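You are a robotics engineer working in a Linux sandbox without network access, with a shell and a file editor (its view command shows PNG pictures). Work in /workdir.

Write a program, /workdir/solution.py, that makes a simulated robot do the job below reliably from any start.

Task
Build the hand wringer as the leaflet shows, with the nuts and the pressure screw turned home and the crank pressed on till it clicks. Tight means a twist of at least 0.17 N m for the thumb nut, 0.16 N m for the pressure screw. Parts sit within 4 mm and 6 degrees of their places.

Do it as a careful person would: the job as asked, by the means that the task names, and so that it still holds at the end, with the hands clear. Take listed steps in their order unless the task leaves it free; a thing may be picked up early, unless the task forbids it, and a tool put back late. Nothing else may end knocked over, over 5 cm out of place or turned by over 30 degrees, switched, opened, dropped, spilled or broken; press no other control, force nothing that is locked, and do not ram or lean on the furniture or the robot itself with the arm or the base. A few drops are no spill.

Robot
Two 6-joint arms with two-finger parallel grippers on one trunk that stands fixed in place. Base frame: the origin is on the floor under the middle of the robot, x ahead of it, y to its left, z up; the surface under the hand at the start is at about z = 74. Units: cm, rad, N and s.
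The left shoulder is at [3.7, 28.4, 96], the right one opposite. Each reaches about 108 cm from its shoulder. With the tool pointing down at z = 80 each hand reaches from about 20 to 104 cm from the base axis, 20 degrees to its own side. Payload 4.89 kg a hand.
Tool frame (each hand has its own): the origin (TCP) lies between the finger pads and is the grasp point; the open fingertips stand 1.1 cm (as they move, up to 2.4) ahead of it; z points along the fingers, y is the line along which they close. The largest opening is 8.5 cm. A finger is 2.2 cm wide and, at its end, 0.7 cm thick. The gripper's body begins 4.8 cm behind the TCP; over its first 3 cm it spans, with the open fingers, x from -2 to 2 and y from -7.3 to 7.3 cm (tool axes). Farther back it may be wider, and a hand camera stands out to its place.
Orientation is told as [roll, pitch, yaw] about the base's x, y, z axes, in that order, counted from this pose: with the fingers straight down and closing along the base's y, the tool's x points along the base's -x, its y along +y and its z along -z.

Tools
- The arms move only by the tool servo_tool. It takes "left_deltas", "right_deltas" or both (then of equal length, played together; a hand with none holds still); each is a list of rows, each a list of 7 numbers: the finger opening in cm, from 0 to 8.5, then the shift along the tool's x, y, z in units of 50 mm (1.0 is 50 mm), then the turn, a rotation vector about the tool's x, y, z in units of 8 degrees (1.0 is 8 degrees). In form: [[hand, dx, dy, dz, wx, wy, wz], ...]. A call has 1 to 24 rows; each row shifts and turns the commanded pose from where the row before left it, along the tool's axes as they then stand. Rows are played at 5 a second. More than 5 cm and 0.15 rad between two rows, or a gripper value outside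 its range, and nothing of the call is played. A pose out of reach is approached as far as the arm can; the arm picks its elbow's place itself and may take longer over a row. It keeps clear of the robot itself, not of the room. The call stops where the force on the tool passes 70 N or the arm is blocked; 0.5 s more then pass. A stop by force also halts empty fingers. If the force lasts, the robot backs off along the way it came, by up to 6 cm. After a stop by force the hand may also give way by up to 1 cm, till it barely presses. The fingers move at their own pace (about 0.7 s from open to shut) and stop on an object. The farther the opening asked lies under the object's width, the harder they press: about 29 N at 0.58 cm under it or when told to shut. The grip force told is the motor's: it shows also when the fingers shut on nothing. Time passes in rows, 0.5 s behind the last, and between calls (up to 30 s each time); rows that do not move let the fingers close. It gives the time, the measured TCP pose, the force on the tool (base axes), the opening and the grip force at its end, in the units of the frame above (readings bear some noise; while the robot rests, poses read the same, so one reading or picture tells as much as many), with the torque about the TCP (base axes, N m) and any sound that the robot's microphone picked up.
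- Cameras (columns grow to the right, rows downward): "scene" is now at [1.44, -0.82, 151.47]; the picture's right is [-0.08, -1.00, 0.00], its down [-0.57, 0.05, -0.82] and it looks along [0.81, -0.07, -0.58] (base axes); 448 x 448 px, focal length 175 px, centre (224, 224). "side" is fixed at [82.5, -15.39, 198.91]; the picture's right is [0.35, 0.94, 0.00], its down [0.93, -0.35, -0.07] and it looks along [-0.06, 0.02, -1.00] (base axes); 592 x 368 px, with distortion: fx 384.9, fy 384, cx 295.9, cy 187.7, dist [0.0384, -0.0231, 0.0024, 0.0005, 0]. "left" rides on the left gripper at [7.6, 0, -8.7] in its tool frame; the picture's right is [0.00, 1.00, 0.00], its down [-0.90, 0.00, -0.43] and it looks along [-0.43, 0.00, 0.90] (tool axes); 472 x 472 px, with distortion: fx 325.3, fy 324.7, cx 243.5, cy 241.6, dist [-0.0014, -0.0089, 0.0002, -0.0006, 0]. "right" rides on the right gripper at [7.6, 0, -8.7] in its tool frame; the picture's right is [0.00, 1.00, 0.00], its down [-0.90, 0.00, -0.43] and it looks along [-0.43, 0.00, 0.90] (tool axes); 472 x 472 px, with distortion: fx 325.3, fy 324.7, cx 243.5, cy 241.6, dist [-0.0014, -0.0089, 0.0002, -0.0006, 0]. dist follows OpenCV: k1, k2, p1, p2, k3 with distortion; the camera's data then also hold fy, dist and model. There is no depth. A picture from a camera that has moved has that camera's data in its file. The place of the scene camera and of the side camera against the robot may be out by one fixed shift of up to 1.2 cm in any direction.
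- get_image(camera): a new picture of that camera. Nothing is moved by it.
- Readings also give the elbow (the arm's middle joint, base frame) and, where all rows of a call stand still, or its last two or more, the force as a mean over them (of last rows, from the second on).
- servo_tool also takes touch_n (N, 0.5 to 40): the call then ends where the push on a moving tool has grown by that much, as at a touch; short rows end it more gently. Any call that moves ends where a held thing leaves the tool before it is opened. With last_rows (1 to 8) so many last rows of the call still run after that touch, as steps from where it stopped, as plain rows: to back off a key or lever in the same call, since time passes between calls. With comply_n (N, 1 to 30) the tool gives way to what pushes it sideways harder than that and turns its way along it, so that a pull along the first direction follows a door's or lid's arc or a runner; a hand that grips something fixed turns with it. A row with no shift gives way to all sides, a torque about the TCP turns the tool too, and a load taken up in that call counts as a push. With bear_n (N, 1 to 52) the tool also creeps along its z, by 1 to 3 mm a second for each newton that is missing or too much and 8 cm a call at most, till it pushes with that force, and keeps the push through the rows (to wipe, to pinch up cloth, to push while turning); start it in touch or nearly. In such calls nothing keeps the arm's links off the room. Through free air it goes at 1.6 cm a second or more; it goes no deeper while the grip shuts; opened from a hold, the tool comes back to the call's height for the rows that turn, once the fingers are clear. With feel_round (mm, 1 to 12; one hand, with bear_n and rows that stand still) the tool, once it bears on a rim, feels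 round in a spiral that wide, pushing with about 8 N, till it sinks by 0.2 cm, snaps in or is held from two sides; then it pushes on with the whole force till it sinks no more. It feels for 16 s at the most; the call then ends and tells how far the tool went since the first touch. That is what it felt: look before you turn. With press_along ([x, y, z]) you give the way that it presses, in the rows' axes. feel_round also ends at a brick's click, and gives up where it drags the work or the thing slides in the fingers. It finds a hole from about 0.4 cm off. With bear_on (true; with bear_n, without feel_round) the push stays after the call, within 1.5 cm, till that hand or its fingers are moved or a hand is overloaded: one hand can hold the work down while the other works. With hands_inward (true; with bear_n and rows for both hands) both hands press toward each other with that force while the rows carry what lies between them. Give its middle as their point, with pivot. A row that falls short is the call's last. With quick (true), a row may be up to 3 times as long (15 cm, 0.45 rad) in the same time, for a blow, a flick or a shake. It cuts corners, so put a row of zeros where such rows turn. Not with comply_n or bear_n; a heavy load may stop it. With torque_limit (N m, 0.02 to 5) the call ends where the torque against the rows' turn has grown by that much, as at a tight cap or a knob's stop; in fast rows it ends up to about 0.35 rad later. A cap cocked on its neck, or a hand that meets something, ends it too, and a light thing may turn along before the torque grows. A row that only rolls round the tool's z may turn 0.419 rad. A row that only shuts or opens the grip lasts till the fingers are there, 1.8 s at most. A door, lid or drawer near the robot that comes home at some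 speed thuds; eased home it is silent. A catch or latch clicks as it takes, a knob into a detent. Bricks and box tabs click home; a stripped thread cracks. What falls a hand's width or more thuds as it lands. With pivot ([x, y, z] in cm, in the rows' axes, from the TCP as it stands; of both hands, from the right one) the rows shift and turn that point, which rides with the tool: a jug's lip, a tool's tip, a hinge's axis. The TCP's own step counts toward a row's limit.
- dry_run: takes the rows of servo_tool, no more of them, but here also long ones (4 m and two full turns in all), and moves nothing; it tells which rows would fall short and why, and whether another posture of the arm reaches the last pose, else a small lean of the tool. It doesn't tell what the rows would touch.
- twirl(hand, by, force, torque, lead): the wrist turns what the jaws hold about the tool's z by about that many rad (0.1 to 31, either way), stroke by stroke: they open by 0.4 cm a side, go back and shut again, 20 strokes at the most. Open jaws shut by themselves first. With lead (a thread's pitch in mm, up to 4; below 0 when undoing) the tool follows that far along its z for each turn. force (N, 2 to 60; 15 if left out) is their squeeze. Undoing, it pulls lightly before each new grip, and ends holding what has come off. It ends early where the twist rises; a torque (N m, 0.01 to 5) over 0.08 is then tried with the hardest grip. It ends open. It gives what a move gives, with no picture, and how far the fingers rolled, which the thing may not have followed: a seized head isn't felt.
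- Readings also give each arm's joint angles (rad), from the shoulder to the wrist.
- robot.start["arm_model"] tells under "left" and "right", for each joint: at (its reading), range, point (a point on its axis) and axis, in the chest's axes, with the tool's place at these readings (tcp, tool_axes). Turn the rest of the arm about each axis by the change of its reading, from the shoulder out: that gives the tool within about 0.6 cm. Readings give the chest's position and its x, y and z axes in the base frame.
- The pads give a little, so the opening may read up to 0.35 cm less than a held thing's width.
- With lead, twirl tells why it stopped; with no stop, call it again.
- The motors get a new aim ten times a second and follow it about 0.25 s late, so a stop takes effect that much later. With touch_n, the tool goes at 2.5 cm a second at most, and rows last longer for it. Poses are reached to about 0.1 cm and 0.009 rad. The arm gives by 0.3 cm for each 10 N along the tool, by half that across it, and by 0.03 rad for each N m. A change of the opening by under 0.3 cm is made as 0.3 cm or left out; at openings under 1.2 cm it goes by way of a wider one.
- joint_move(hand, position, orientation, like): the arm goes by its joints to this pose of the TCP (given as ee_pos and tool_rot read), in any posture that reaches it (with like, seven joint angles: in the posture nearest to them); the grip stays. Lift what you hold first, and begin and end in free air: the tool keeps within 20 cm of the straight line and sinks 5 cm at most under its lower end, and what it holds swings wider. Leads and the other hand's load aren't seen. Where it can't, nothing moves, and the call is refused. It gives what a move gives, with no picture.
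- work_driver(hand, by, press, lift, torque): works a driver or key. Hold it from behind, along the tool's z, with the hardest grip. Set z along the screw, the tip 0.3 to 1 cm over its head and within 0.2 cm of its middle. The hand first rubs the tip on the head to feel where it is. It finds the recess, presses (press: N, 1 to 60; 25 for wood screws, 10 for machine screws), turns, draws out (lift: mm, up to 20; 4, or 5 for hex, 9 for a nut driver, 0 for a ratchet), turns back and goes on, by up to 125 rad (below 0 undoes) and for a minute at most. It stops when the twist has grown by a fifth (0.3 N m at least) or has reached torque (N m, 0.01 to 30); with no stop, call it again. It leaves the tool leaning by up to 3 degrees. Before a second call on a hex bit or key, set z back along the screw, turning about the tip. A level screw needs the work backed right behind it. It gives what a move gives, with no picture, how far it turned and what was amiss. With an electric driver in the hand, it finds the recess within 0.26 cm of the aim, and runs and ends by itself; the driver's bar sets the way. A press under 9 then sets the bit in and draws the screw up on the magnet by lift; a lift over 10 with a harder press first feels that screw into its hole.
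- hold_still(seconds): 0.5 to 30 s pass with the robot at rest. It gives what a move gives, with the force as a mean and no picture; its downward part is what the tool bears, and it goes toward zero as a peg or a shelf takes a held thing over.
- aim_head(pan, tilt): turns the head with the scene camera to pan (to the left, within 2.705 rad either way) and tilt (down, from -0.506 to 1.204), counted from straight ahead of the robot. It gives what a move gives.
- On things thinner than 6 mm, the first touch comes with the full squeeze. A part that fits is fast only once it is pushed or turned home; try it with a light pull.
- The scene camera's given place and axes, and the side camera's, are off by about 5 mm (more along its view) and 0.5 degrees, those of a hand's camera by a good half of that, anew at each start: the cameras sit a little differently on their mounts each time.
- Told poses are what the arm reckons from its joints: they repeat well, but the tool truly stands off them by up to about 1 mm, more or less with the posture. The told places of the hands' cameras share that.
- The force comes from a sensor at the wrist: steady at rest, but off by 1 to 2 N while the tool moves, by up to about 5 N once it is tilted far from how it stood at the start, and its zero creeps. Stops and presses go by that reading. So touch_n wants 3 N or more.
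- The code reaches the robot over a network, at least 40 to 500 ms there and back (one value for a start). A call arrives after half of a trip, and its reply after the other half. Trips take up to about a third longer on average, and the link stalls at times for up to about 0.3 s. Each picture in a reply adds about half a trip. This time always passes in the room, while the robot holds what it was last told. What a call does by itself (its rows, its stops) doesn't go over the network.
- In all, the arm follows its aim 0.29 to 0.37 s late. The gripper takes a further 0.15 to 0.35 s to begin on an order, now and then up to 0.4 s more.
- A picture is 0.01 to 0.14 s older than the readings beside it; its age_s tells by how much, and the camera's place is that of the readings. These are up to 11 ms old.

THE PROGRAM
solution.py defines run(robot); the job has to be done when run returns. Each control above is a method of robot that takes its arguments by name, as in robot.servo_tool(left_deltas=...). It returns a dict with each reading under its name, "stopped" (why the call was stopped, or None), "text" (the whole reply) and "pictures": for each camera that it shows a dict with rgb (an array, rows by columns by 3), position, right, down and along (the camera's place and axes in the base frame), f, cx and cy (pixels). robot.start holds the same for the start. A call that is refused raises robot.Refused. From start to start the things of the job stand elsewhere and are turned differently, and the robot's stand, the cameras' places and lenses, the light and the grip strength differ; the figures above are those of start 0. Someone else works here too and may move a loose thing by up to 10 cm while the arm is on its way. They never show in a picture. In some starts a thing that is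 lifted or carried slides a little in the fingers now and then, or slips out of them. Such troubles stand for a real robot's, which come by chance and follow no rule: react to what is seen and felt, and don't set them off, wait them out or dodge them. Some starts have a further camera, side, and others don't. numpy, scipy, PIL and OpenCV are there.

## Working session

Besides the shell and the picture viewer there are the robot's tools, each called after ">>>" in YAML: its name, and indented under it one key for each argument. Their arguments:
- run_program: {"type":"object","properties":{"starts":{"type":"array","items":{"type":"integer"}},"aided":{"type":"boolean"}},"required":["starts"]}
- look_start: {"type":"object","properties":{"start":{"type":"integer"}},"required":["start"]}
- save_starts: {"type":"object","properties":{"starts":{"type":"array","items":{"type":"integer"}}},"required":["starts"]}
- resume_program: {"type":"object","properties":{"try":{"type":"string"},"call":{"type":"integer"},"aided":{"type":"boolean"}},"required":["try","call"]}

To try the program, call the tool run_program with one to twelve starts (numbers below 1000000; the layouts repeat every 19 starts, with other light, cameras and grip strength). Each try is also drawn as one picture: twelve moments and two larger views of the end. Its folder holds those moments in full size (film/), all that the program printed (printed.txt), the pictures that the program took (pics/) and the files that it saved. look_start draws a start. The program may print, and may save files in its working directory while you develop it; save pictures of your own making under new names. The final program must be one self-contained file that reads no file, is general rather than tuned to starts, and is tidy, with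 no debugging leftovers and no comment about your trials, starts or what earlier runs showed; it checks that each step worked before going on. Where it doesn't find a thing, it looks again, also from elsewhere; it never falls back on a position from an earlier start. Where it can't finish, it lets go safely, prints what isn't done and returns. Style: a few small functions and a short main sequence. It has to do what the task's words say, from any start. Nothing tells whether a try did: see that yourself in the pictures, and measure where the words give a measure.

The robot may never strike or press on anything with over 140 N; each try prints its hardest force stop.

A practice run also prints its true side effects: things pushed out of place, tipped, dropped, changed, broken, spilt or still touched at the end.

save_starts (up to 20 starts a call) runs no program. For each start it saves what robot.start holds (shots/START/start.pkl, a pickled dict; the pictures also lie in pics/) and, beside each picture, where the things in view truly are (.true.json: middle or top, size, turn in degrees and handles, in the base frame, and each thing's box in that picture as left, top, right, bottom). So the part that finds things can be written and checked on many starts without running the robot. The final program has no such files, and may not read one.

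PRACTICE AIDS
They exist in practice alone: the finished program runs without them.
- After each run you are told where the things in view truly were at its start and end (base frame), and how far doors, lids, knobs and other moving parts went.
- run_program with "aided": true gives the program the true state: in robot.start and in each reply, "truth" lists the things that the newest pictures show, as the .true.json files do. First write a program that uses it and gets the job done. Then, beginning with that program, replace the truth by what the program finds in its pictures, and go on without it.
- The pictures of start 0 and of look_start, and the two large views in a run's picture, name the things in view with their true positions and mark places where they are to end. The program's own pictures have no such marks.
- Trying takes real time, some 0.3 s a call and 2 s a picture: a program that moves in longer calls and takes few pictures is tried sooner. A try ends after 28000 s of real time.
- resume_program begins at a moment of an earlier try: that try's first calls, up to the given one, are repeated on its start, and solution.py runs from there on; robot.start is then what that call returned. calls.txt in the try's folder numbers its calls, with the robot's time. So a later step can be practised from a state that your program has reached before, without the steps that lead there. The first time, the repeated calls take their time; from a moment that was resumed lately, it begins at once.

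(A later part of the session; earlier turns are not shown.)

```bash
cd /workdir && cat src/e_search.py
```

```text
# ---------------------------------------------------------------- finding things on the table

CELL, BINS = 0.2, 8


def tint(rgb):
    """Brightness, redness and blueness, such that the light's colour and strength only add to them."""
    r, g, b = np.moveaxis(np.log(np.asarray(rgb, np.float32) + 12), -1, 0)
    return np.stack([g, r - g, b - g], -1)


def colours(view, uv):
    """The colours at these pixels, without the camera's colour cast."""
    return (cv2.remap(view.rgb, uv.astype(np.float32), None, cv2.INTER_LINEAR) + 12) * view.hand.gain - 12


def tints(view, points):
    return tint(colours(view, view.project(points)[None])[0])


def template(shape, rest, count=48):
    """Points and directions along those low and level edges of a resting shape that show from above."""
    eye = apply(inv(rest), (3, 2, 400))
    seen = shape.facing(eye)
    seen = seen[~shape.hides(eye, shape.points[seen], 0.01) & (np.abs(shape.along[seen] @ rest[2, :3]) < 0.35)
                & (apply(rest, shape.points[seen])[:, 2] < 9)]
    points, along = apply(rest, shape.points[seen]), shape.along[seen] @ rest[:3, :3].T
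    chosen, distance = [], 1e3 + points[:, 2]
    while len(chosen) < min(count, len(seen)):
        chosen.append(distance.argmax())
        distance = np.minimum(distance, np.linalg.norm((points - points[chosen[-1]])[:, :2], axis=1))
    return points[chosen], np.arctan2(along[chosen, 1], along[chosen, 0])


def clear_edges(picture):
    """For each direction, how clear an edge of that direction runs through each pixel (0 to 1)."""
    gx, gy = (cv2.Scharr(picture, -1, *d) / 32 for d in ((1, 0), (0, 1)))
    xx, xy, yy = (np.einsum("ijc,ijc->ij", a, b) for a, b in ((gx, gx), (gx, gy), (gy, gy)))
    angles = np.arange(BINS, dtype=np.float32)[:, None, None] * PI / BINS
    across = np.sqrt(np.abs(xx * np.sin(angles) ** 2 - xy * np.sin(2 * angles) + yy * np.cos(angles) ** 2))
    clearness = np.maximum(across - np.roll(across, BINS // 2, axis=0) - 2, 0)
    return clearness / (clearness + 8)


class Chart:
    """What some views show of a patch of the table, redrawn as seen from straight above."""

    def __init__(self, bench, views, outlines):
        self.bench, self.views, self.low, self.layers = bench, views, np.vstack(outlines).min(0), {}
        self.size = 8 * np.ceil((np.vstack(outlines).max(0) - self.low) / CELL / 8).astype(int)
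        self.inside = self.mask(outlines, 7)
        self.hiding = [(shape, T) for shape, T in bench.obstacles() if shape.high[2] > 15]
        nodes = np.stack(np.meshgrid(*map(np.arange, self.size // 8)), -1)
        self.nodes = np.insert(self.low + CELL * (3.5 + 8 * nodes), 2, bench.table, axis=2)

    def mask(self, outlines, border):
        cells = np.zeros(self.size[::-1], np.uint8)
        for outline in outlines:
            cv2.fillConvexPoly(cells, np.int32((outline - self.low) / CELL), 1)
        return cv2.erode(cells, np.ones((border, border)), borderValue=0)

    def patches(self, cells, width):
        """The rectangles round those patches of cells that are wider than this, the largest first."""
        cells = cv2.morphologyEx(np.uint8(cells), cv2.MORPH_OPEN, np.ones((int(width / CELL),) * 2))
        contours = sorted(cv2.findContours(cells, cv2.RETR_EXTERNAL, cv2.CHAIN_APPROX_SIMPLE)[0], key=cv2.contourArea)
        return [np.float32(self.low + CELL * cv2.boxPoints(cv2.minAreaRect(c))) for c in contours[::-1]]

    def redrawn(self, height):
        """For each view: the cells that it covers, its picture of the plane at that height, and where that holds."""
        nodes = self.nodes + height * Z
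        for view in self.views:
            free = np.uint8(view.clear(nodes.reshape(-1, 3), self.hiding).reshape(nodes.shape[:2]))
            x, y, w, h = cv2.boundingRect(free)
            if w > 2 and h > 2:
                uv = cv2.resize(view.project(nodes[y:y + h, x:x + w]).astype(np.float32), None, fx=8, fy=8)
                valid = cv2.resize(np.float32(free[y:y + h, x:x + w]), None, fx=8, fy=8) > 0.6
                valid[:5] = valid[-5:] = valid[:, :5] = valid[:, -5:] = False
                yield np.s_[..., 8 * y:8 * (y + h), 8 * x:8 * (x + w)], colours(view, uv), valid

    def mean(self, height, measure, depth=1):
        """A measure of the pictures of the plane at that height, as a mean over the views."""
        total, count = np.zeros((depth, *self.size[::-1]), np.float32), np.full(self.size[::-1], 0.3, np.float32)
        for cells, picture, valid in self.redrawn(height):
            total[cells] += valid * measure(picture)
            count[cells] += valid
        return total / count

    def table_top(self):
        """The outline of the table top, and the outlines of the bulky things on it."""
        share = self.mean(0, lambda picture: np.linalg.norm((tint(picture) - tint(WOOD)) * (0.1, 1.5, 1), axis=2) < 0.17)[0]
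        rim = self.patches(share > 0.5, 2)[0]
        bulky = self.patches((share < 0.6) & self.mask([rim], 9), 7)
        return rim, [patch + 4 * unit(patch - patch.mean(0)) for patch in bulky]

    def layer(self, height):
        """For each direction and cell: how clearly the views agree on an edge at that height."""
        if height not in self.layers:
            self.layers[height] = self.mean(height, clear_edges, BINS) * self.inside
        return self.layers[height]

    def scan(self, shape, rest, count):
        """The likeliest poses of a resting shape."""
        points, directions = template(shape, rest)
        (width, height), (best, best_yaw) = self.size, np.zeros((2, *self.size[::-1]), np.float32)
        for yaw in np.arange(0, 2 * PI, 0.4 / np.linalg.norm(points[:, :2], axis=1).max()):
            total = np.zeros_like(best)
            for point, direction in zip(apply(spin(Z, yaw), points), directions + yaw):
                edges = self.layer(round(2 * point[2]) / 2)[round(direction * BINS / PI) % BINS]
                (left, up), (right, down) = (np.clip(np.round(s * point[:2] / CELL), 0, self.size).astype(int) for s in (1, -1))
                total[down:height - up, right:width - left] += edges[up:height - down, left:width - right]
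            best_yaw[total > best] = yaw
            best = np.maximum(best, total)
        for _ in range(count):
            cell = cv2.minMaxLoc(best)[3]
            cv2.circle(best, cell, int(2.0 / CELL), 0, -1)
            yield pose((*(self.low + CELL * np.array(cell)), self.bench.table), best_yaw[cell[::-1]] * Z) @ rest

    def examine(self, kind, T):
        """How well a thing of this kind explains what the views show near this pose, and its exact pose."""
        inner, centre = apply(T, kind.shape.inner), apply(T, kind.shape.centre)
        shown = [(view, view.clear(inner, self.hiding)) for view in self.views]
        shown = sorted((s for s in shown if s[1].mean() > 0.4),
                       key=lambda s: np.linalg.norm(s[0].pose[:3, 3] - centre) / s[1].mean())[:5]
        if not shown:
            return 0.0, T
        seen = sorted((tints(view, inner[free]).mean(0) for view, free in shown), key=lambda shade: shade[0])
        off = np.median(seen[:3] if kind in BRASS else seen, axis=0) - tint(kind.colour)
        likeness = np.exp(-0.5 * np.sum(np.square(off / ((1.0, 0.25, 0.55) if kind in BRASS else (0.5, 0.13, 0.3)))))
        if likeness < 0.3:
            return 0.0, T
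        spread = [0.2, 0.2, 0.04, 0.002, 0.002, 0.25 / kind.shape.radius]
        fit = Fit([(view, kind.shape) for view, _ in shown], T, shift(*centre), spread, self.hiding, tries=1)
        kind.debug = getattr(kind, "debug", []) + [(fit.score, likeness, off, len(shown), fit.pose)]  # dev
        return fit.score * likeness, fit.pose

    def long_end(self, T):
        """The drive roller's pose, turned so that its long shaft is at the end where the views show more steel."""
        def steel(P):
            tip = apply(P, box(np.linspace(13.7, 15.2, 8), (-0.15, 0.15), (0,)))
            seen = [tints(view, tip[view.clear(tip, self.hiding)]) for view in self.views if view.clear(tip, self.hiding).any()]
            return np.median(np.vstack(seen) @ (0, -1, 1)) if seen else -1
        note("steel", [round(float(steel(T @ turn)), 2) for turn in HALF_TURNS])  # dev
        return max((T @ turn for turn in HALF_TURNS), key=steel)

    def find(self, rests, least=0.25):
        """Adds the things that are still missing on the bench, given pairs of a kind and a way to rest."""
        found = [(*self.examine(kind, T), kind) for kind, rest in rests if self.bench.missing(kind)
                 for T in self.scan(kind.shape, rest, 14)]
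        for merit, T, kind in sorted(found, key=lambda f: -f[0]):
            others = self.bench.obstacles(*self.bench.loose(CRADLE, *[STAND] * (kind is SCREW)))
            if merit > least and self.bench.missing(kind) and clearance([(kind.shape, T)], others) > -0.35:
                self.bench.things.append(Thing(kind, self.long_end(T) if kind is DRIVE_ROLLER else T))
                note("found", kind.name, round(merit, 2), fmt(T))  # dev


def balance(hand, views):
    """Sets the gains of a hand's camera so that the table top has the colour WOOD in its views."""
    seen = np.vstack([view.rgb[:300:6, ::6].reshape(-1, 3) for view in views if view.hand is hand] + [WOOD])
    wood = np.array(WOOD)
    for width in 0.3, 0.15, 0.1, 0.1:
        wood = np.median(seen[np.linalg.norm((tint(seen) - tint(wood)) * (0.2, 1.5, 1), axis=1) < width], axis=0)
    hand.gain = np.float32((np.array(WOOD) + 12) / (wood + 12))


def rectangle(low, high):
    return np.float32([low, (high[0], low[1]), high, (low[0], high[1])])


def overviews(bench, xs, ys):
    """Pictures from straight above a grid of places, taken in a zigzag."""
    places = [np.array([x, y, bench.table]) for k, y in enumerate(ys) for x in xs[::(-1) ** k]]
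    return [bench.look_from(place + 44 * Z, place) for place in places]


def find_parts(bench, views, patch):
    """Looks for all missing parts: first as they are laid out, then as they may have fallen."""
    chart = Chart(bench, views, [patch])
    chart.find([(kind, rest) for kind in [STAND, *PARTS] for rest in kind.usual_rests])
    chart.find([(kind, rest) for kind in PARTS for rest in kind.rests], 0.3)
    for frame in bench.loose(FRAME):
        base = np.float32(apply(frame.pose, np.c_[rectangle((-13.5, -7), (13.5, 7)), np.zeros(4)])[:, :2])
        Chart(bench, views, [base]).find([(kind, raised(rest, BASE_TOP)) for kind in PARTS for rest in kind.rests], 0.33)


def survey(bench):
    """Finds the table and all things on it. A second round looks from other places for what is missing."""
    views = []
    for xs, ys in ((46, 68, 90), (60, 40, 20, 4, -4, -24, -44, -64)), ((40, 57, 79, 96), (-74, -54, -34, -14, 12, 32, 52)):
        views += overviews(bench, xs, ys)
        for hand in bench.hands:
            balance(hand, views)
        bench.rim, bulky = Chart(bench, views, [rectangle((20, -110), (145, 110))]).table_top()
        Chart(bench, views, bulky or [bench.rim]).find([(FRAME, np.eye(4)), (LEAFLET, np.eye(4))])
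        find_parts(bench, views, bench.rim)
        if not any(map(bench.missing, [FRAME, *PARTS])):
            break
    if bench.missing(FRAME):
        raise Trouble("the frame is nowhere to be seen")
    bench.frame, rollers = bench.loose(FRAME)[0], bench.loose(DRIVE_ROLLER, TOP_ROLLER)
    if len(rollers) == 2 and bench.missing(CRADLE):
        middle = (rollers[0].pose + rollers[1].pose)[:2, 3] / 2
        bench.things.append(Thing(CRADLE, pose((*middle, bench.table), yaw_of(rollers[0].pose) * Z)))


def find_front(bench):
    """Turns the frame's axes so that its lettered side is the front."""
    for T in sorted((bench.frame.pose @ turn for turn in HALF_TURNS), key=lambda T: apply(T, -Y)[0]):
        try:
            view = bench.look_from(apply(T, (0, -24, 26)), apply(T, (0, -7, 1)))
        except Trouble:
            continue
        T = Fit([(view, FRAME.shape)], T, T, [0.2, 0.2, 0.1, 0.002, 0.002, 0.005], bench.obstacles(bench.frame)).pose
        edge = apply(T, box(np.arange(-11, 11, 0.1), (-7,), (0.8, 0.95, 1.1)))
        light, free = tints(view, edge)[:, :2].sum(1), view.clear(edge, bench.obstacles(bench.frame))
        middle = np.abs(apply(inv(T), edge)[:, 0]) < 5
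        if free[middle].mean() > 0.5 and free[~middle].any():
            contrast = np.percentile(light[free & middle], 85) - np.median(light[free & ~middle])
            note("lettering", round(contrast, 2))  # dev
            if (contrast > 0.3) != (T[:3, 1] @ bench.frame.pose[:3, 1] > 0):
                bench.frame.pose = bench.frame.pose @ spin(Z, PI)
            return
    raise Trouble("the frame's lettering can't be seen")


def look_again(bench, lost):
    """Finds a lost thing near its last place, or else anywhere, and brings its neighbours up to date."""
    bench.things.remove(lost)
    x, y = lost.pose[:2, 3]
    near = overviews(bench, np.clip((x - 11, x + 11), 40, 96), (y + 11, y - 11))
    patch = cv2.intersectConvexConvex(rectangle((x - 22, y - 22), (x + 22, y + 22)), bench.rim)[1]
    if patch is not None:
        stale = [thing for thing in bench.loose(*PARTS) if np.abs(thing.pose[:2, 3] - (x, y)).max() < 17
                 and all(hand.held is not thing for hand in bench.hands)]
        bench.things = [thing for thing in bench.things if thing not in stale]
        find_parts(bench, near, patch[:, 0])
        for thing in stale:
            if bench.missing(thing.kind) and clearance([(thing.shape, thing.pose)], bench.obstacles()) > -0.35:
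                bench.things.append(thing)
    if bench.missing(lost.kind):
        survey(bench)


def find_frame(bench):
    """Measures the frame's pose afresh from above, also if it has been moved."""
    T = bench.frame.pose
    views = [bench.look_from(apply(T, (x, 0, 44)) - 10 * X, apply(T, (x, 0, 0))) for x in (-9, 9)]
    others = bench.obstacles(bench.frame)
    fit = Fit([(view, FRAME.shape) for view in views], T, T, [0.6, 0.6, 0.03, 0.001, 0.001, 0.03], others, 5)
    score, T = fit.score, fit.pose
    if score < 0.35:
        chart = Chart(bench, views, [rectangle(T[:2, 3] - 28, T[:2, 3] + 28)])
        chart.hiding = []
        score, T = max((chart.examine(FRAME, P) for P in chart.scan(FRAME.shape, np.eye(4), 6)), key=lambda f: f[0])
    note("frame", round(score, 2), fmt(T))  # dev
    if score < 0.2:
        raise Trouble("the frame can't be made out")
    bench.frame.pose = min((T @ turn for turn in HALF_TURNS), key=lambda P: gap(P, bench.frame.pose)[1])
```

```bash
cd /workdir && cat src/f_handling.py src/g_frame.py
```

```text
# ---------------------------------------------------------------- planning how to carry a part

LEANS = (0, 0.2, -0.2, 0.4, -0.4, 0.6, -0.6, 0.8, -0.8, 1.0, -1.0, 1.17, -1.17)


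def span(width, skew):
    """The opening at which the pads meet a thing of this width that lies askew between them."""
    return (width + 2.0 * np.abs(np.sin(skew))) / np.cos(skew)


class Grip:
    """One way to take a part that lies at T: `tool` is the pose of the tool in the part's axes."""

    def __init__(self, hand, T, pinch, flip, lean, skew=0.0):
        point, axis, self.width = pinch
        point, across = apply(T, point), apply(spin(Z, skew), flip * T[:3, :3] @ axis)
        tips = max(point[2] - 0.8, hand.bench.table + 0.12)
        tool = shift(*point[:2], tips + 0.8 * np.cos(lean) + 1.1 * abs(np.sin(lean)))
        tool[:3, :3] = np.array([unit(np.cross(across, Z)), across, unit(Z - across[2] * across)]).T
        self.hand, self.pinch, self.lean, self.skew = hand, pinch, lean, skew
        self.tool = inv(T) @ tool @ spin(Y, lean) @ DOWN @ shift(z=0.8 - fingertip(self.width))
        self.wide = min(8.5, span(self.width, skew) + 1.4)


def grips(bench, kind, T, skew):
    """The grips with which an arm can reach a part at this pose, each with its awkwardness."""
    for hand, pinch, flip, lean in itertools.product(bench.hands, kind.pinches, (1, -1), LEANS):
        if abs(T[2, :3] @ pinch[1]) < 0.3:
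            grip, best = Grip(hand, T, pinch, flip, lean, skew), kind.pinches[0]
            cost = abs(lean) + 0.1 * np.linalg.norm(pinch[0] - best[0]) + 1.5 * (pinch[2] != best[2])
            cost += strain(hand, T @ grip.tool) + strain(hand, raised(T @ grip.tool, 5))
            if cost < np.inf:
                yield cost, grip


class Aim:
    """Where a part is to go: the poses that will do, the way in (a shift back from them), and the tool's most tilt."""

    def __init__(self, goals, entry, tilt=1.2, offset=np.inf):
        self.goals, self.entry, self.tilt, self.offset = goals, entry, tilt, offset


def plan_carry(bench, thing, start, aim, skew=0.0):
    """The handiest grip that takes the thing up at the start and in to one of the goals, and that goal; or None."""
    options, others = [], bench.obstacles(thing)
    for cost, grip in grips(bench, thing.kind, start, skew):
        for goal in aim.goals if abs(grip.pinch[0][0]) < aim.offset else ():
            put = goal @ grip.tool
            tilt = np.arccos(np.clip(-put[2, 2], -1, 1))
            if tilt < aim.tilt:
                options.append((cost + tilt + 2.5 * np.arccos(min(1, goal[2, 2])) + strain(grip.hand, put)
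                                + strain(grip.hand, shift(*aim.entry) @ put), grip, goal))
    options = sorted((o for o in options if o[0] < np.inf), key=lambda o: o[0])

    @functools.lru_cache(maxsize=None)
    def takes(grip, need):
        way = [raised(start @ grip.tool, height) for height in (0, 2, 5)]
        nearly_shut = hand_shape(round(grip.width + 0.25, 1))
        return (grip.hand.can_pass(way, grip.wide, others + [(thing.shape, start)], need)
                and (skew or clearance([(nearly_shut, grip.tool)], [(thing.shape, np.eye(4))]) > -0.03))

    for need in 0.3, 0.05:
        for _, grip, goal in options:
            way = [shift(*share * aim.entry) @ goal @ grip.tool for share in np.linspace(0, 1, 5)]
            if takes(grip, need) and grip.hand.can_pass(way, grip.width + 0.6, others, need):
                return grip, goal
    return None


def free_places(bench, thing, rest, near, avoid=(), count=6):
    """Some poses, in a few handy spots near the given one, in which the thing can lie with room round it."""
    low = bench.rim.min(0) - 20
    free = cv2.fillConvexPoly(np.zeros((200, 200), np.uint8), np.int32(bench.rim - low), 1)
    for shape, T in [*bench.obstacles(thing), *avoid]:
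        outline = cv2.convexHull(np.int32(np.round(apply(T, shape.corners)[:, :2] - low)))
        cv2.polylines(cv2.fillConvexPoly(free, outline, 0), [outline], True, 0, 8 if shape.high[2] > 15 else 1)
    room, spots = cv2.distanceTransform(free, cv2.DIST_L2, 5), []
    footprints = [(turn, np.int32(np.round(apply(turn @ rest, thing.shape.probes)[:, :2]))) for turn in turns(Z, 8)]
    for cell in sorted(np.argwhere(room > 4)[:, ::-1], key=lambda cell: np.linalg.norm(cell + low - near)):
        spot = shift(*(cell + low), bench.table)
        if len(spots) < count and all(np.linalg.norm(cell - other) > 8 for other in spots) \
                and min(Posture(hand.side, spot @ DOWN).stretch for hand in bench.hands) < 76:
            fitting = [turn for turn, cells in footprints if room[tuple((cells + cell).T[::-1])].min() > 3]
            spots += [cell] * bool(fitting)
            yield from (spot @ turn @ rest for turn in fitting)


def plan_stopover(bench, thing, aim, near, avoid=()):
    """A carry to a free place from which the thing can go on to its aim, if any; failing that, to any free place."""
    places = [place for rest in thing.kind.rests for place in free_places(bench, thing, rest, near, avoid)
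              if thing.kind is not SCREW or abs(place[2, 2]) < 0.5]
    fallback = None
    for skew in 0, 0.2, -0.2, 0.4, -0.4, 0.6, -0.6:
        for place in places:
            carry = plan_carry(bench, thing, thing.pose, Aim([place], 4 * Z), skew)
            if carry and (aim is None or plan_carry(bench, thing, place, aim)):
                return carry
            fallback = fallback or carry
        if fallback:
            break
    return fallback


# ---------------------------------------------------------------- picking up and putting down

ON_TABLE = 0.3, 0.3, 0.03, 0.002, 0.002, 0.06
STEADY = 0.12, 0.12, 0.08, 0.002, 0.002, 0.015
FIRMLY_HELD = 0.07, 0.04, 0.07, 0.01, 0.012, 0.015
LOOSELY_HELD = 0.35, 0.06, 0.35, 0.02, 0.12, 0.04


def sight(bench, thing, views, spread):
    """Fits a thing that should be near its last known pose."""
    T = bench.place_of(thing)
    spread = np.array(spread) * np.r_[[1] * 5, min(1, 4 / thing.shape.radius)]
    fit = Fit([(view, thing.shape) for view in views], T, shift(*T[:3, 3]), spread, bench.obstacles(thing))
    note("sight", thing.kind.name, fit.step.round(3), round(fit.score, 2), round(fit.evidence), fmt(fit.pose), 'ends', round(fit.end_score, 2))  # dev
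    show(thing.kind.name, views[-1], [(thing.shape, fit.pose)], others=bench.obstacles(thing))  # dev
    return fit


def sight_frame(bench, view):
    """The frame's pose as this view has it."""
    fit = sight(bench, bench.frame, [view], STEADY)
    if fit.evidence > 40 and fit.score < 0.2:
        raise Trouble("the frame isn't where it was", bench.frame)
    bench.frame.pose = between(bench.frame.pose, fit.pose, 0.5)
    return fit.pose


def sight_held(hand, view):
    """Finds how the held thing now sits between the fingers, which it may have slid in. Tells whether it could."""
    thing, pads = hand.held, view.tool @ shift(z=fingertip(view.opening) - 0.8)
    firm, loose = (Fit([(view, thing.shape)], view.tool @ hand.hold, pads, s) for s in (FIRMLY_HELD, LOOSELY_HELD))
    fit = loose if loose.score > firm.score + 0.08 else firm
    note("held", thing.kind.name, *[(f.step.round(2).tolist(), round(f.score, 2)) for f in (firm, loose)], "SLID" * (fit is loose))  # dev
    show("held", view, [(thing.shape, fit.pose)])  # dev
    if fit.score > 0.15:
        thing.pose, hand.hold = fit.pose, inv(view.tool) @ fit.pose
    return fit.score > 0.15


def short_of(hand, goal, way):
    return (goal[:3, 3] - hand.pose[:3, 3]) @ way


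def close_on(hand, take, grip, thing):
    """Lowers the open fingers round a thing and shuts them on it."""
    hand.grip(grip.wide)
    stopped = hand.play(line(hand.aim, raised(take, 3), 0.5) + line(raised(take, 3), take, 0.5), touch_n=6)
    if stopped and short_of(hand, take, -Z) > 0.3:
        hand.move(raised(hand.aim, 4))
        raise Trouble(f"the fingers touched something on the way to the {thing.kind.name}", thing)
    hand.gripped = hand.grip(grip.width - 1.0)
    if not grip.width - 0.6 < hand.gripped < span(grip.width, grip.skew) + 0.3:
        hand.grip(min(8.5, max(grip.wide, hand.gripped + 0.7)))
        hand.move(raised(hand.aim, 5))
        raise Trouble(f"the fingers missed the {thing.kind.name}", thing)


def pick(bench, thing, grip):
    hand = grip.hand
    hand.travel(hand.within_reach(raised(thing.pose @ grip.tool, 5 + 0.5 * thing.shape.radius)), 8.5)
    fit = sight(bench, thing, [hand.look()], ON_TABLE)
    if fit.score < 0.3:
        raise Trouble(f"the {thing.kind.name} isn't where it was", thing)
    thing.pose = fit.pose
    close_on(hand, thing.pose @ grip.tool, grip, thing)
    skews, point = np.linspace(0, grip.skew, 9), apply(thing.pose, grip.pinch[0])
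    turned = grip.skew - skews[np.argmin(np.abs(span(grip.width, skews) - 0.15 - hand.gripped))]
    hand.held, hand.hold = thing, inv(hand.pose) @ pose(point, turned * Z) @ shift(*-point) @ thing.pose
    hand.move(raised(hand.aim, 4), 1.0)


def let_go(hand, away, seat=None):
    """Opens the fingers a little and draws them away by a shift."""
    thing, hand.held = hand.held, None
    thing.seat = seat
    hand.grip(hand.reading("opening") + 0.8)
    hand.move(shift(*away) @ hand.aim, 1.5, touch_n=10)


def put_down(bench, hand, place):
    """Sets the held thing down on the table."""
    thing = hand.held
    hand.travel(raised(place @ inv(hand.hold), 4))
    sight_held(hand, hand.look())
    target = place @ inv(hand.hold)
    hand.move(raised(target, 1.5), 0.6, touch_n=5) or hand.move(raised(target, -0.3), 0.2, touch_n=4)
    if short_of(hand, target, -Z) > 0.8:
        hand.move(raised(hand.aim, 4))
        raise Trouble(f"something is in the way of putting the {thing.kind.name} down")
    let_go(hand, 5 * Z)
    thing.pose = place


def move_aside(bench, thing, aim, near, avoid=()):
    carry = plan_stopover(bench, thing, aim, near, avoid)
    if not carry:
        raise Trouble(f"no hand can get the {thing.kind.name} to a better place", thing)
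    note("stopover", thing.kind.name, carry[0].hand.name, (carry[0].lean, carry[0].skew), fmt(thing.pose), "->", fmt(carry[1]))  # dev
    pick(bench, thing, carry[0])
    put_down(bench, carry[0].hand, carry[1])


def fetch(bench, kind, aim):
    """Picks up a part with a grip that can take it to its aim, if need be after setting it down on the way."""
    for _ in range(4):
        if not bench.loose(kind):
            survey(bench)
        things = sorted(bench.loose(kind), key=lambda thing: gap(thing.pose, aim.goals[0])[0])
        if not things:
            raise Trouble(f"no {kind.name} is to be seen")
        for thing in things:
            carry = plan_carry(bench, thing, thing.pose, aim)
            if carry:
                note("carry", kind.name, carry[0].hand.name, carry[0].lean, carry[0].pinch[0], fmt(carry[1] @ carry[0].tool))  # dev
                pick(bench, thing, carry[0])
                return carry[0].hand, carry[1]
        move_aside(bench, things[0], aim, (55, 0.7 * aim.goals[0][1, 3] + 0.3 * things[0].pose[1, 3]))
    raise Trouble(f"no grip takes the {kind.name} to its place")


def press(hand, goal, way, limit, done):
    """Pushes toward the goal, step by step, till `done` or the force passes the limit. Gives the distance left."""
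    idle, left = hand.reading("wrist_force"), short_of(hand, goal, way)
    for _ in range(45):
        before, step = left, np.clip(left, 0.25, 1.0 if limit > 30 else 0.25)
        stopped = hand.play([shift(*way * step * share) @ hand.aim for share in (0.5, 1)])
        left, force = short_of(hand, goal, way), (idle - hand.reading("wrist_force")) @ way
        note("   press", round(left, 2), (hand.reading("wrist_force") - idle).round(1))  # dev
        if stopped or force > limit or left < -0.6 or done(left, before - left, force):
            break
    return left


def bottomed(left, headway, force):
    return left < 0.3 and headway < 0.1 and force > 6


def empty_hand(bench, hand):
    """Puts what the hand holds down on a free spot."""
    thing = hand.held
    rest = min(thing.kind.rests, key=lambda rest: -rest[2, :3] @ thing.pose[2, :3])
    level = Rotation.align_vectors([Z], [thing.pose[:3, :3] @ rest[2, :3]])[0].as_matrix() @ thing.pose[:3, :3]
    places = [P for P in free_places(bench, thing, rest, thing.pose[:2, 3] - (15, 0)) if strain(hand, P @ inv(hand.hold)) < 3]
    for place in sorted(places, key=lambda P: -np.trace(P[:3, :3].T @ level))[:8]:
        with contextlib.suppress(Trouble):
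            return put_down(bench, hand, place)
        if not hand.held:
            break
    raise Trouble(f"the {thing.kind.name} couldn't be put down", None if hand.held else thing)


def recover(bench, trouble):
    """After a trouble: frees the hands and brings what is known up to date."""
    for hand in bench.hands:
        hand.aim = hand.pose
        if hand.held:
            empty_hand(bench, hand)
    if trouble.thing in bench.loose(*PARTS):
        look_again(bench, trouble.thing)
    elif bench.frame:
        find_frame(bench)


def insist(bench, step, *arguments):
    """Does a step; after any trouble it tidies up and tries again, a few times."""
    trouble = None
    for _ in range(6):
        try:
            if trouble:
                recover(bench, trouble)
            return step(bench, *arguments)
        except bench.robot.Refused as refusal:
            trouble = Trouble(f"a move was refused ({refusal})")
        except Trouble as new:
            trouble = new
        print(f"Trouble: {trouble}.")
        note("TROUBLE", trouble, bench.reply["time_s"])  # dev
    raise trouble


# ---------------------------------------------------------------- bringing the frame within easy reach

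NUT_SEATS = [shift(11.2 * x, 2.45 * y, 20.4) for x, y in ((1, 1), (-1, -1), (-1, 1), (1, -1))]
WORK_ROOM = Shape([box((-15, 25), (-9.5, 9.5), (1.2, 20))], step=1.0)


def tipped_board(side, tilt):
    """The pose of a feed board on its pins while it is still tipped up about its outer edge."""
    return shift(0, 8.15 * side, 8.3) @ spin(X, -side * tilt) @ shift(y=-2.1 * side)


def handy(bench, F, fixtures, margin):
    """Whether the hands can do the steps that reach farthest with the frame at this pose."""
    places = [raised(seat, 5) for seat in NUT_SEATS] + [shift(z=27)]
    places += [shift(0, 2 * side, 4.5) @ tipped_board(side, 0.28) for side in (1, -1)]
    return clearance([(WORK_ROOM, F)], fixtures) > margin - 0.5 and all(
        any(Posture(hand.side, T).stretch < 78.7 - margin and hand.room(T, 5.0, fixtures) > 1 + margin
            for hand in bench.hands for T in (F @ place @ turn @ DOWN for turn in HALF_TURNS)) for place in places)


def plan_move(bench):
    """The nearest handy pose of the frame, the room needed to get there, and the parts that lie in that room."""
    start, parts, best = bench.frame.pose, bench.loose(*PARTS), None
    fixtures = [(thing.shape, thing.pose) for thing in bench.loose(LEAFLET, CRADLE, STAND)]
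    spare = [min(1.0, clearance([(FRAME.shape, start)], [fixture]) - 0.2) for fixture in fixtures]
    for move in sorted(itertools.product(np.arange(0, -26, -2), np.arange(-10, 11, 2)), key=np.linalg.norm):
        F, length = shift(*move) @ start, np.linalg.norm(move)
        if (best is None or length < best[0]) and handy(bench, F, fixtures, min(length, 1.2)):
            swept = [(FRAME.shape, T) for T in line(start, F, 1.5)]
            if all(clearance(swept, [fixture], 1.0) >= need for fixture, need in zip(fixtures, spare)):
                blocking = [part for part in parts if length and (clearance(swept, [(part.shape, part.pose)]) < 1.0
                                                                  or clearance(swept[-1:], [(part.shape, part.pose)]) < 2.0)]
                if best is None or length + 5 * len(blocking) < best[0]:
                    best = length + 5 * len(blocking), F, swept + [(WORK_ROOM, F)], blocking
    if best is None:
        raise Trouble("there is no place on the table where the frame is within reach")
    return best[1:]


def frame_grips(bench, F):
    """For each hand a grip on one of the frame's two nearest brackets that also serves at the pose F."""
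    start, found = bench.frame.pose, {}
    nearest = sorted(FRAME.pinches, key=lambda pinch: apply(start, pinch[0])[0])[:2]
    built = [(FRAME.shape, np.eye(4))] + [(thing.shape, thing.seat) for thing in bench.things if thing.seat is not None]
    others = [(thing.shape, thing.pose) for thing in bench.loose(LEAFLET, CRADLE, STAND, *PARTS)]
    for hand, pinch in zip(bench.hands, sorted(nearest, key=lambda pinch: -apply(start, pinch[0])[1])):
        options = [Grip(hand, start, pinch, flip, lean) for flip in (1, -1) for lean in LEANS]
        options = [grip for grip in options if all(
            hand.can_pass([raised(T @ grip.tool, height) for height in (0, 2, 5)], grip.wide,
                          others + [(shape, T @ seat) for shape, seat in built], 0.2)
            for T in (start, F))]
        found[hand] = sorted(options, key=lambda grip: abs(grip.lean) + sum(strain(hand, T @ grip.tool) for T in (start, F)))
    for pair in itertools.product(*found.values()):
        bodies = [[(hand_shape(grip.wide), start @ grip.tool)] for grip in pair]
        if clearance(*bodies) > 2 and all(grip.hand.room(start @ grip.tool, grip.wide, body) > 1
                                          for grip, body in zip(pair, bodies[::-1])):
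            return pair
    raise Trouble("the two hands can't get hold of the frame")


def wheel_frame(bench, F):
    """Lifts the frame's near side a little with both hands, draws it to the pose F and lets it down."""
    frame, pair = bench.frame, frame_grips(bench, F)
    for grip in pair:
        grip.hand.travel(raised(frame.pose @ grip.tool, 5), grip.wide, alone=grip is pair[0])
    takes = [sight_frame(bench, grip.hand.look()) @ grip.tool for grip in pair]
    try:
        for grip, take in zip(pair, takes):
            close_on(grip.hand, take, grip, frame)
        near = (pair[0].pinch[0] + pair[1].pinch[0]) * (0.5, 0.5, 0)
        edge = -np.sign(near) * (13.0, 6.5, 0)
        tipped = pose(edge, unit(np.cross(near, Z)) * 0.8 / np.linalg.norm(near - edge)) @ shift(*-edge)
        stops = [frame.pose, frame.pose @ tipped, F @ tipped, F]
        holds = {grip.hand: inv(frame.pose) @ grip.hand.aim for grip in pair}
        for A, B in zip(stops, stops[1:]):
            if bench.play({hand: [T @ hold for T in line(A, B, 0.4)] for hand, hold in holds.items()}):
                raise Trouble("the frame met something on its way", frame)
            frame.pose = B
    finally:
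        for grip in pair:
            grip.hand.grip(grip.wide)
        bench.play({hand: [raised(hand.aim, height) for height in (1, 2, 3, 4, 5)] for hand in bench.hands})


def place_frame(bench):
    """Sees to it that the frame stands where the hands can do all steps, moving parts out of its way first."""
    for _ in range(len(PARTS)):
        F, room, blocking = plan_move(bench)
        note("frame plan", fmt(bench.frame.pose), "->", fmt(F), [t.kind.name for t in blocking])  # dev
        if gap(F, bench.frame.pose)[0] < 1:
            return
        for part in blocking:
            move_aside(bench, part, None, part.pose[:2, 3], room)
        wheel_frame(bench, F)
        find_frame(bench)
    raise Trouble("the frame doesn't stay where it is put")
```

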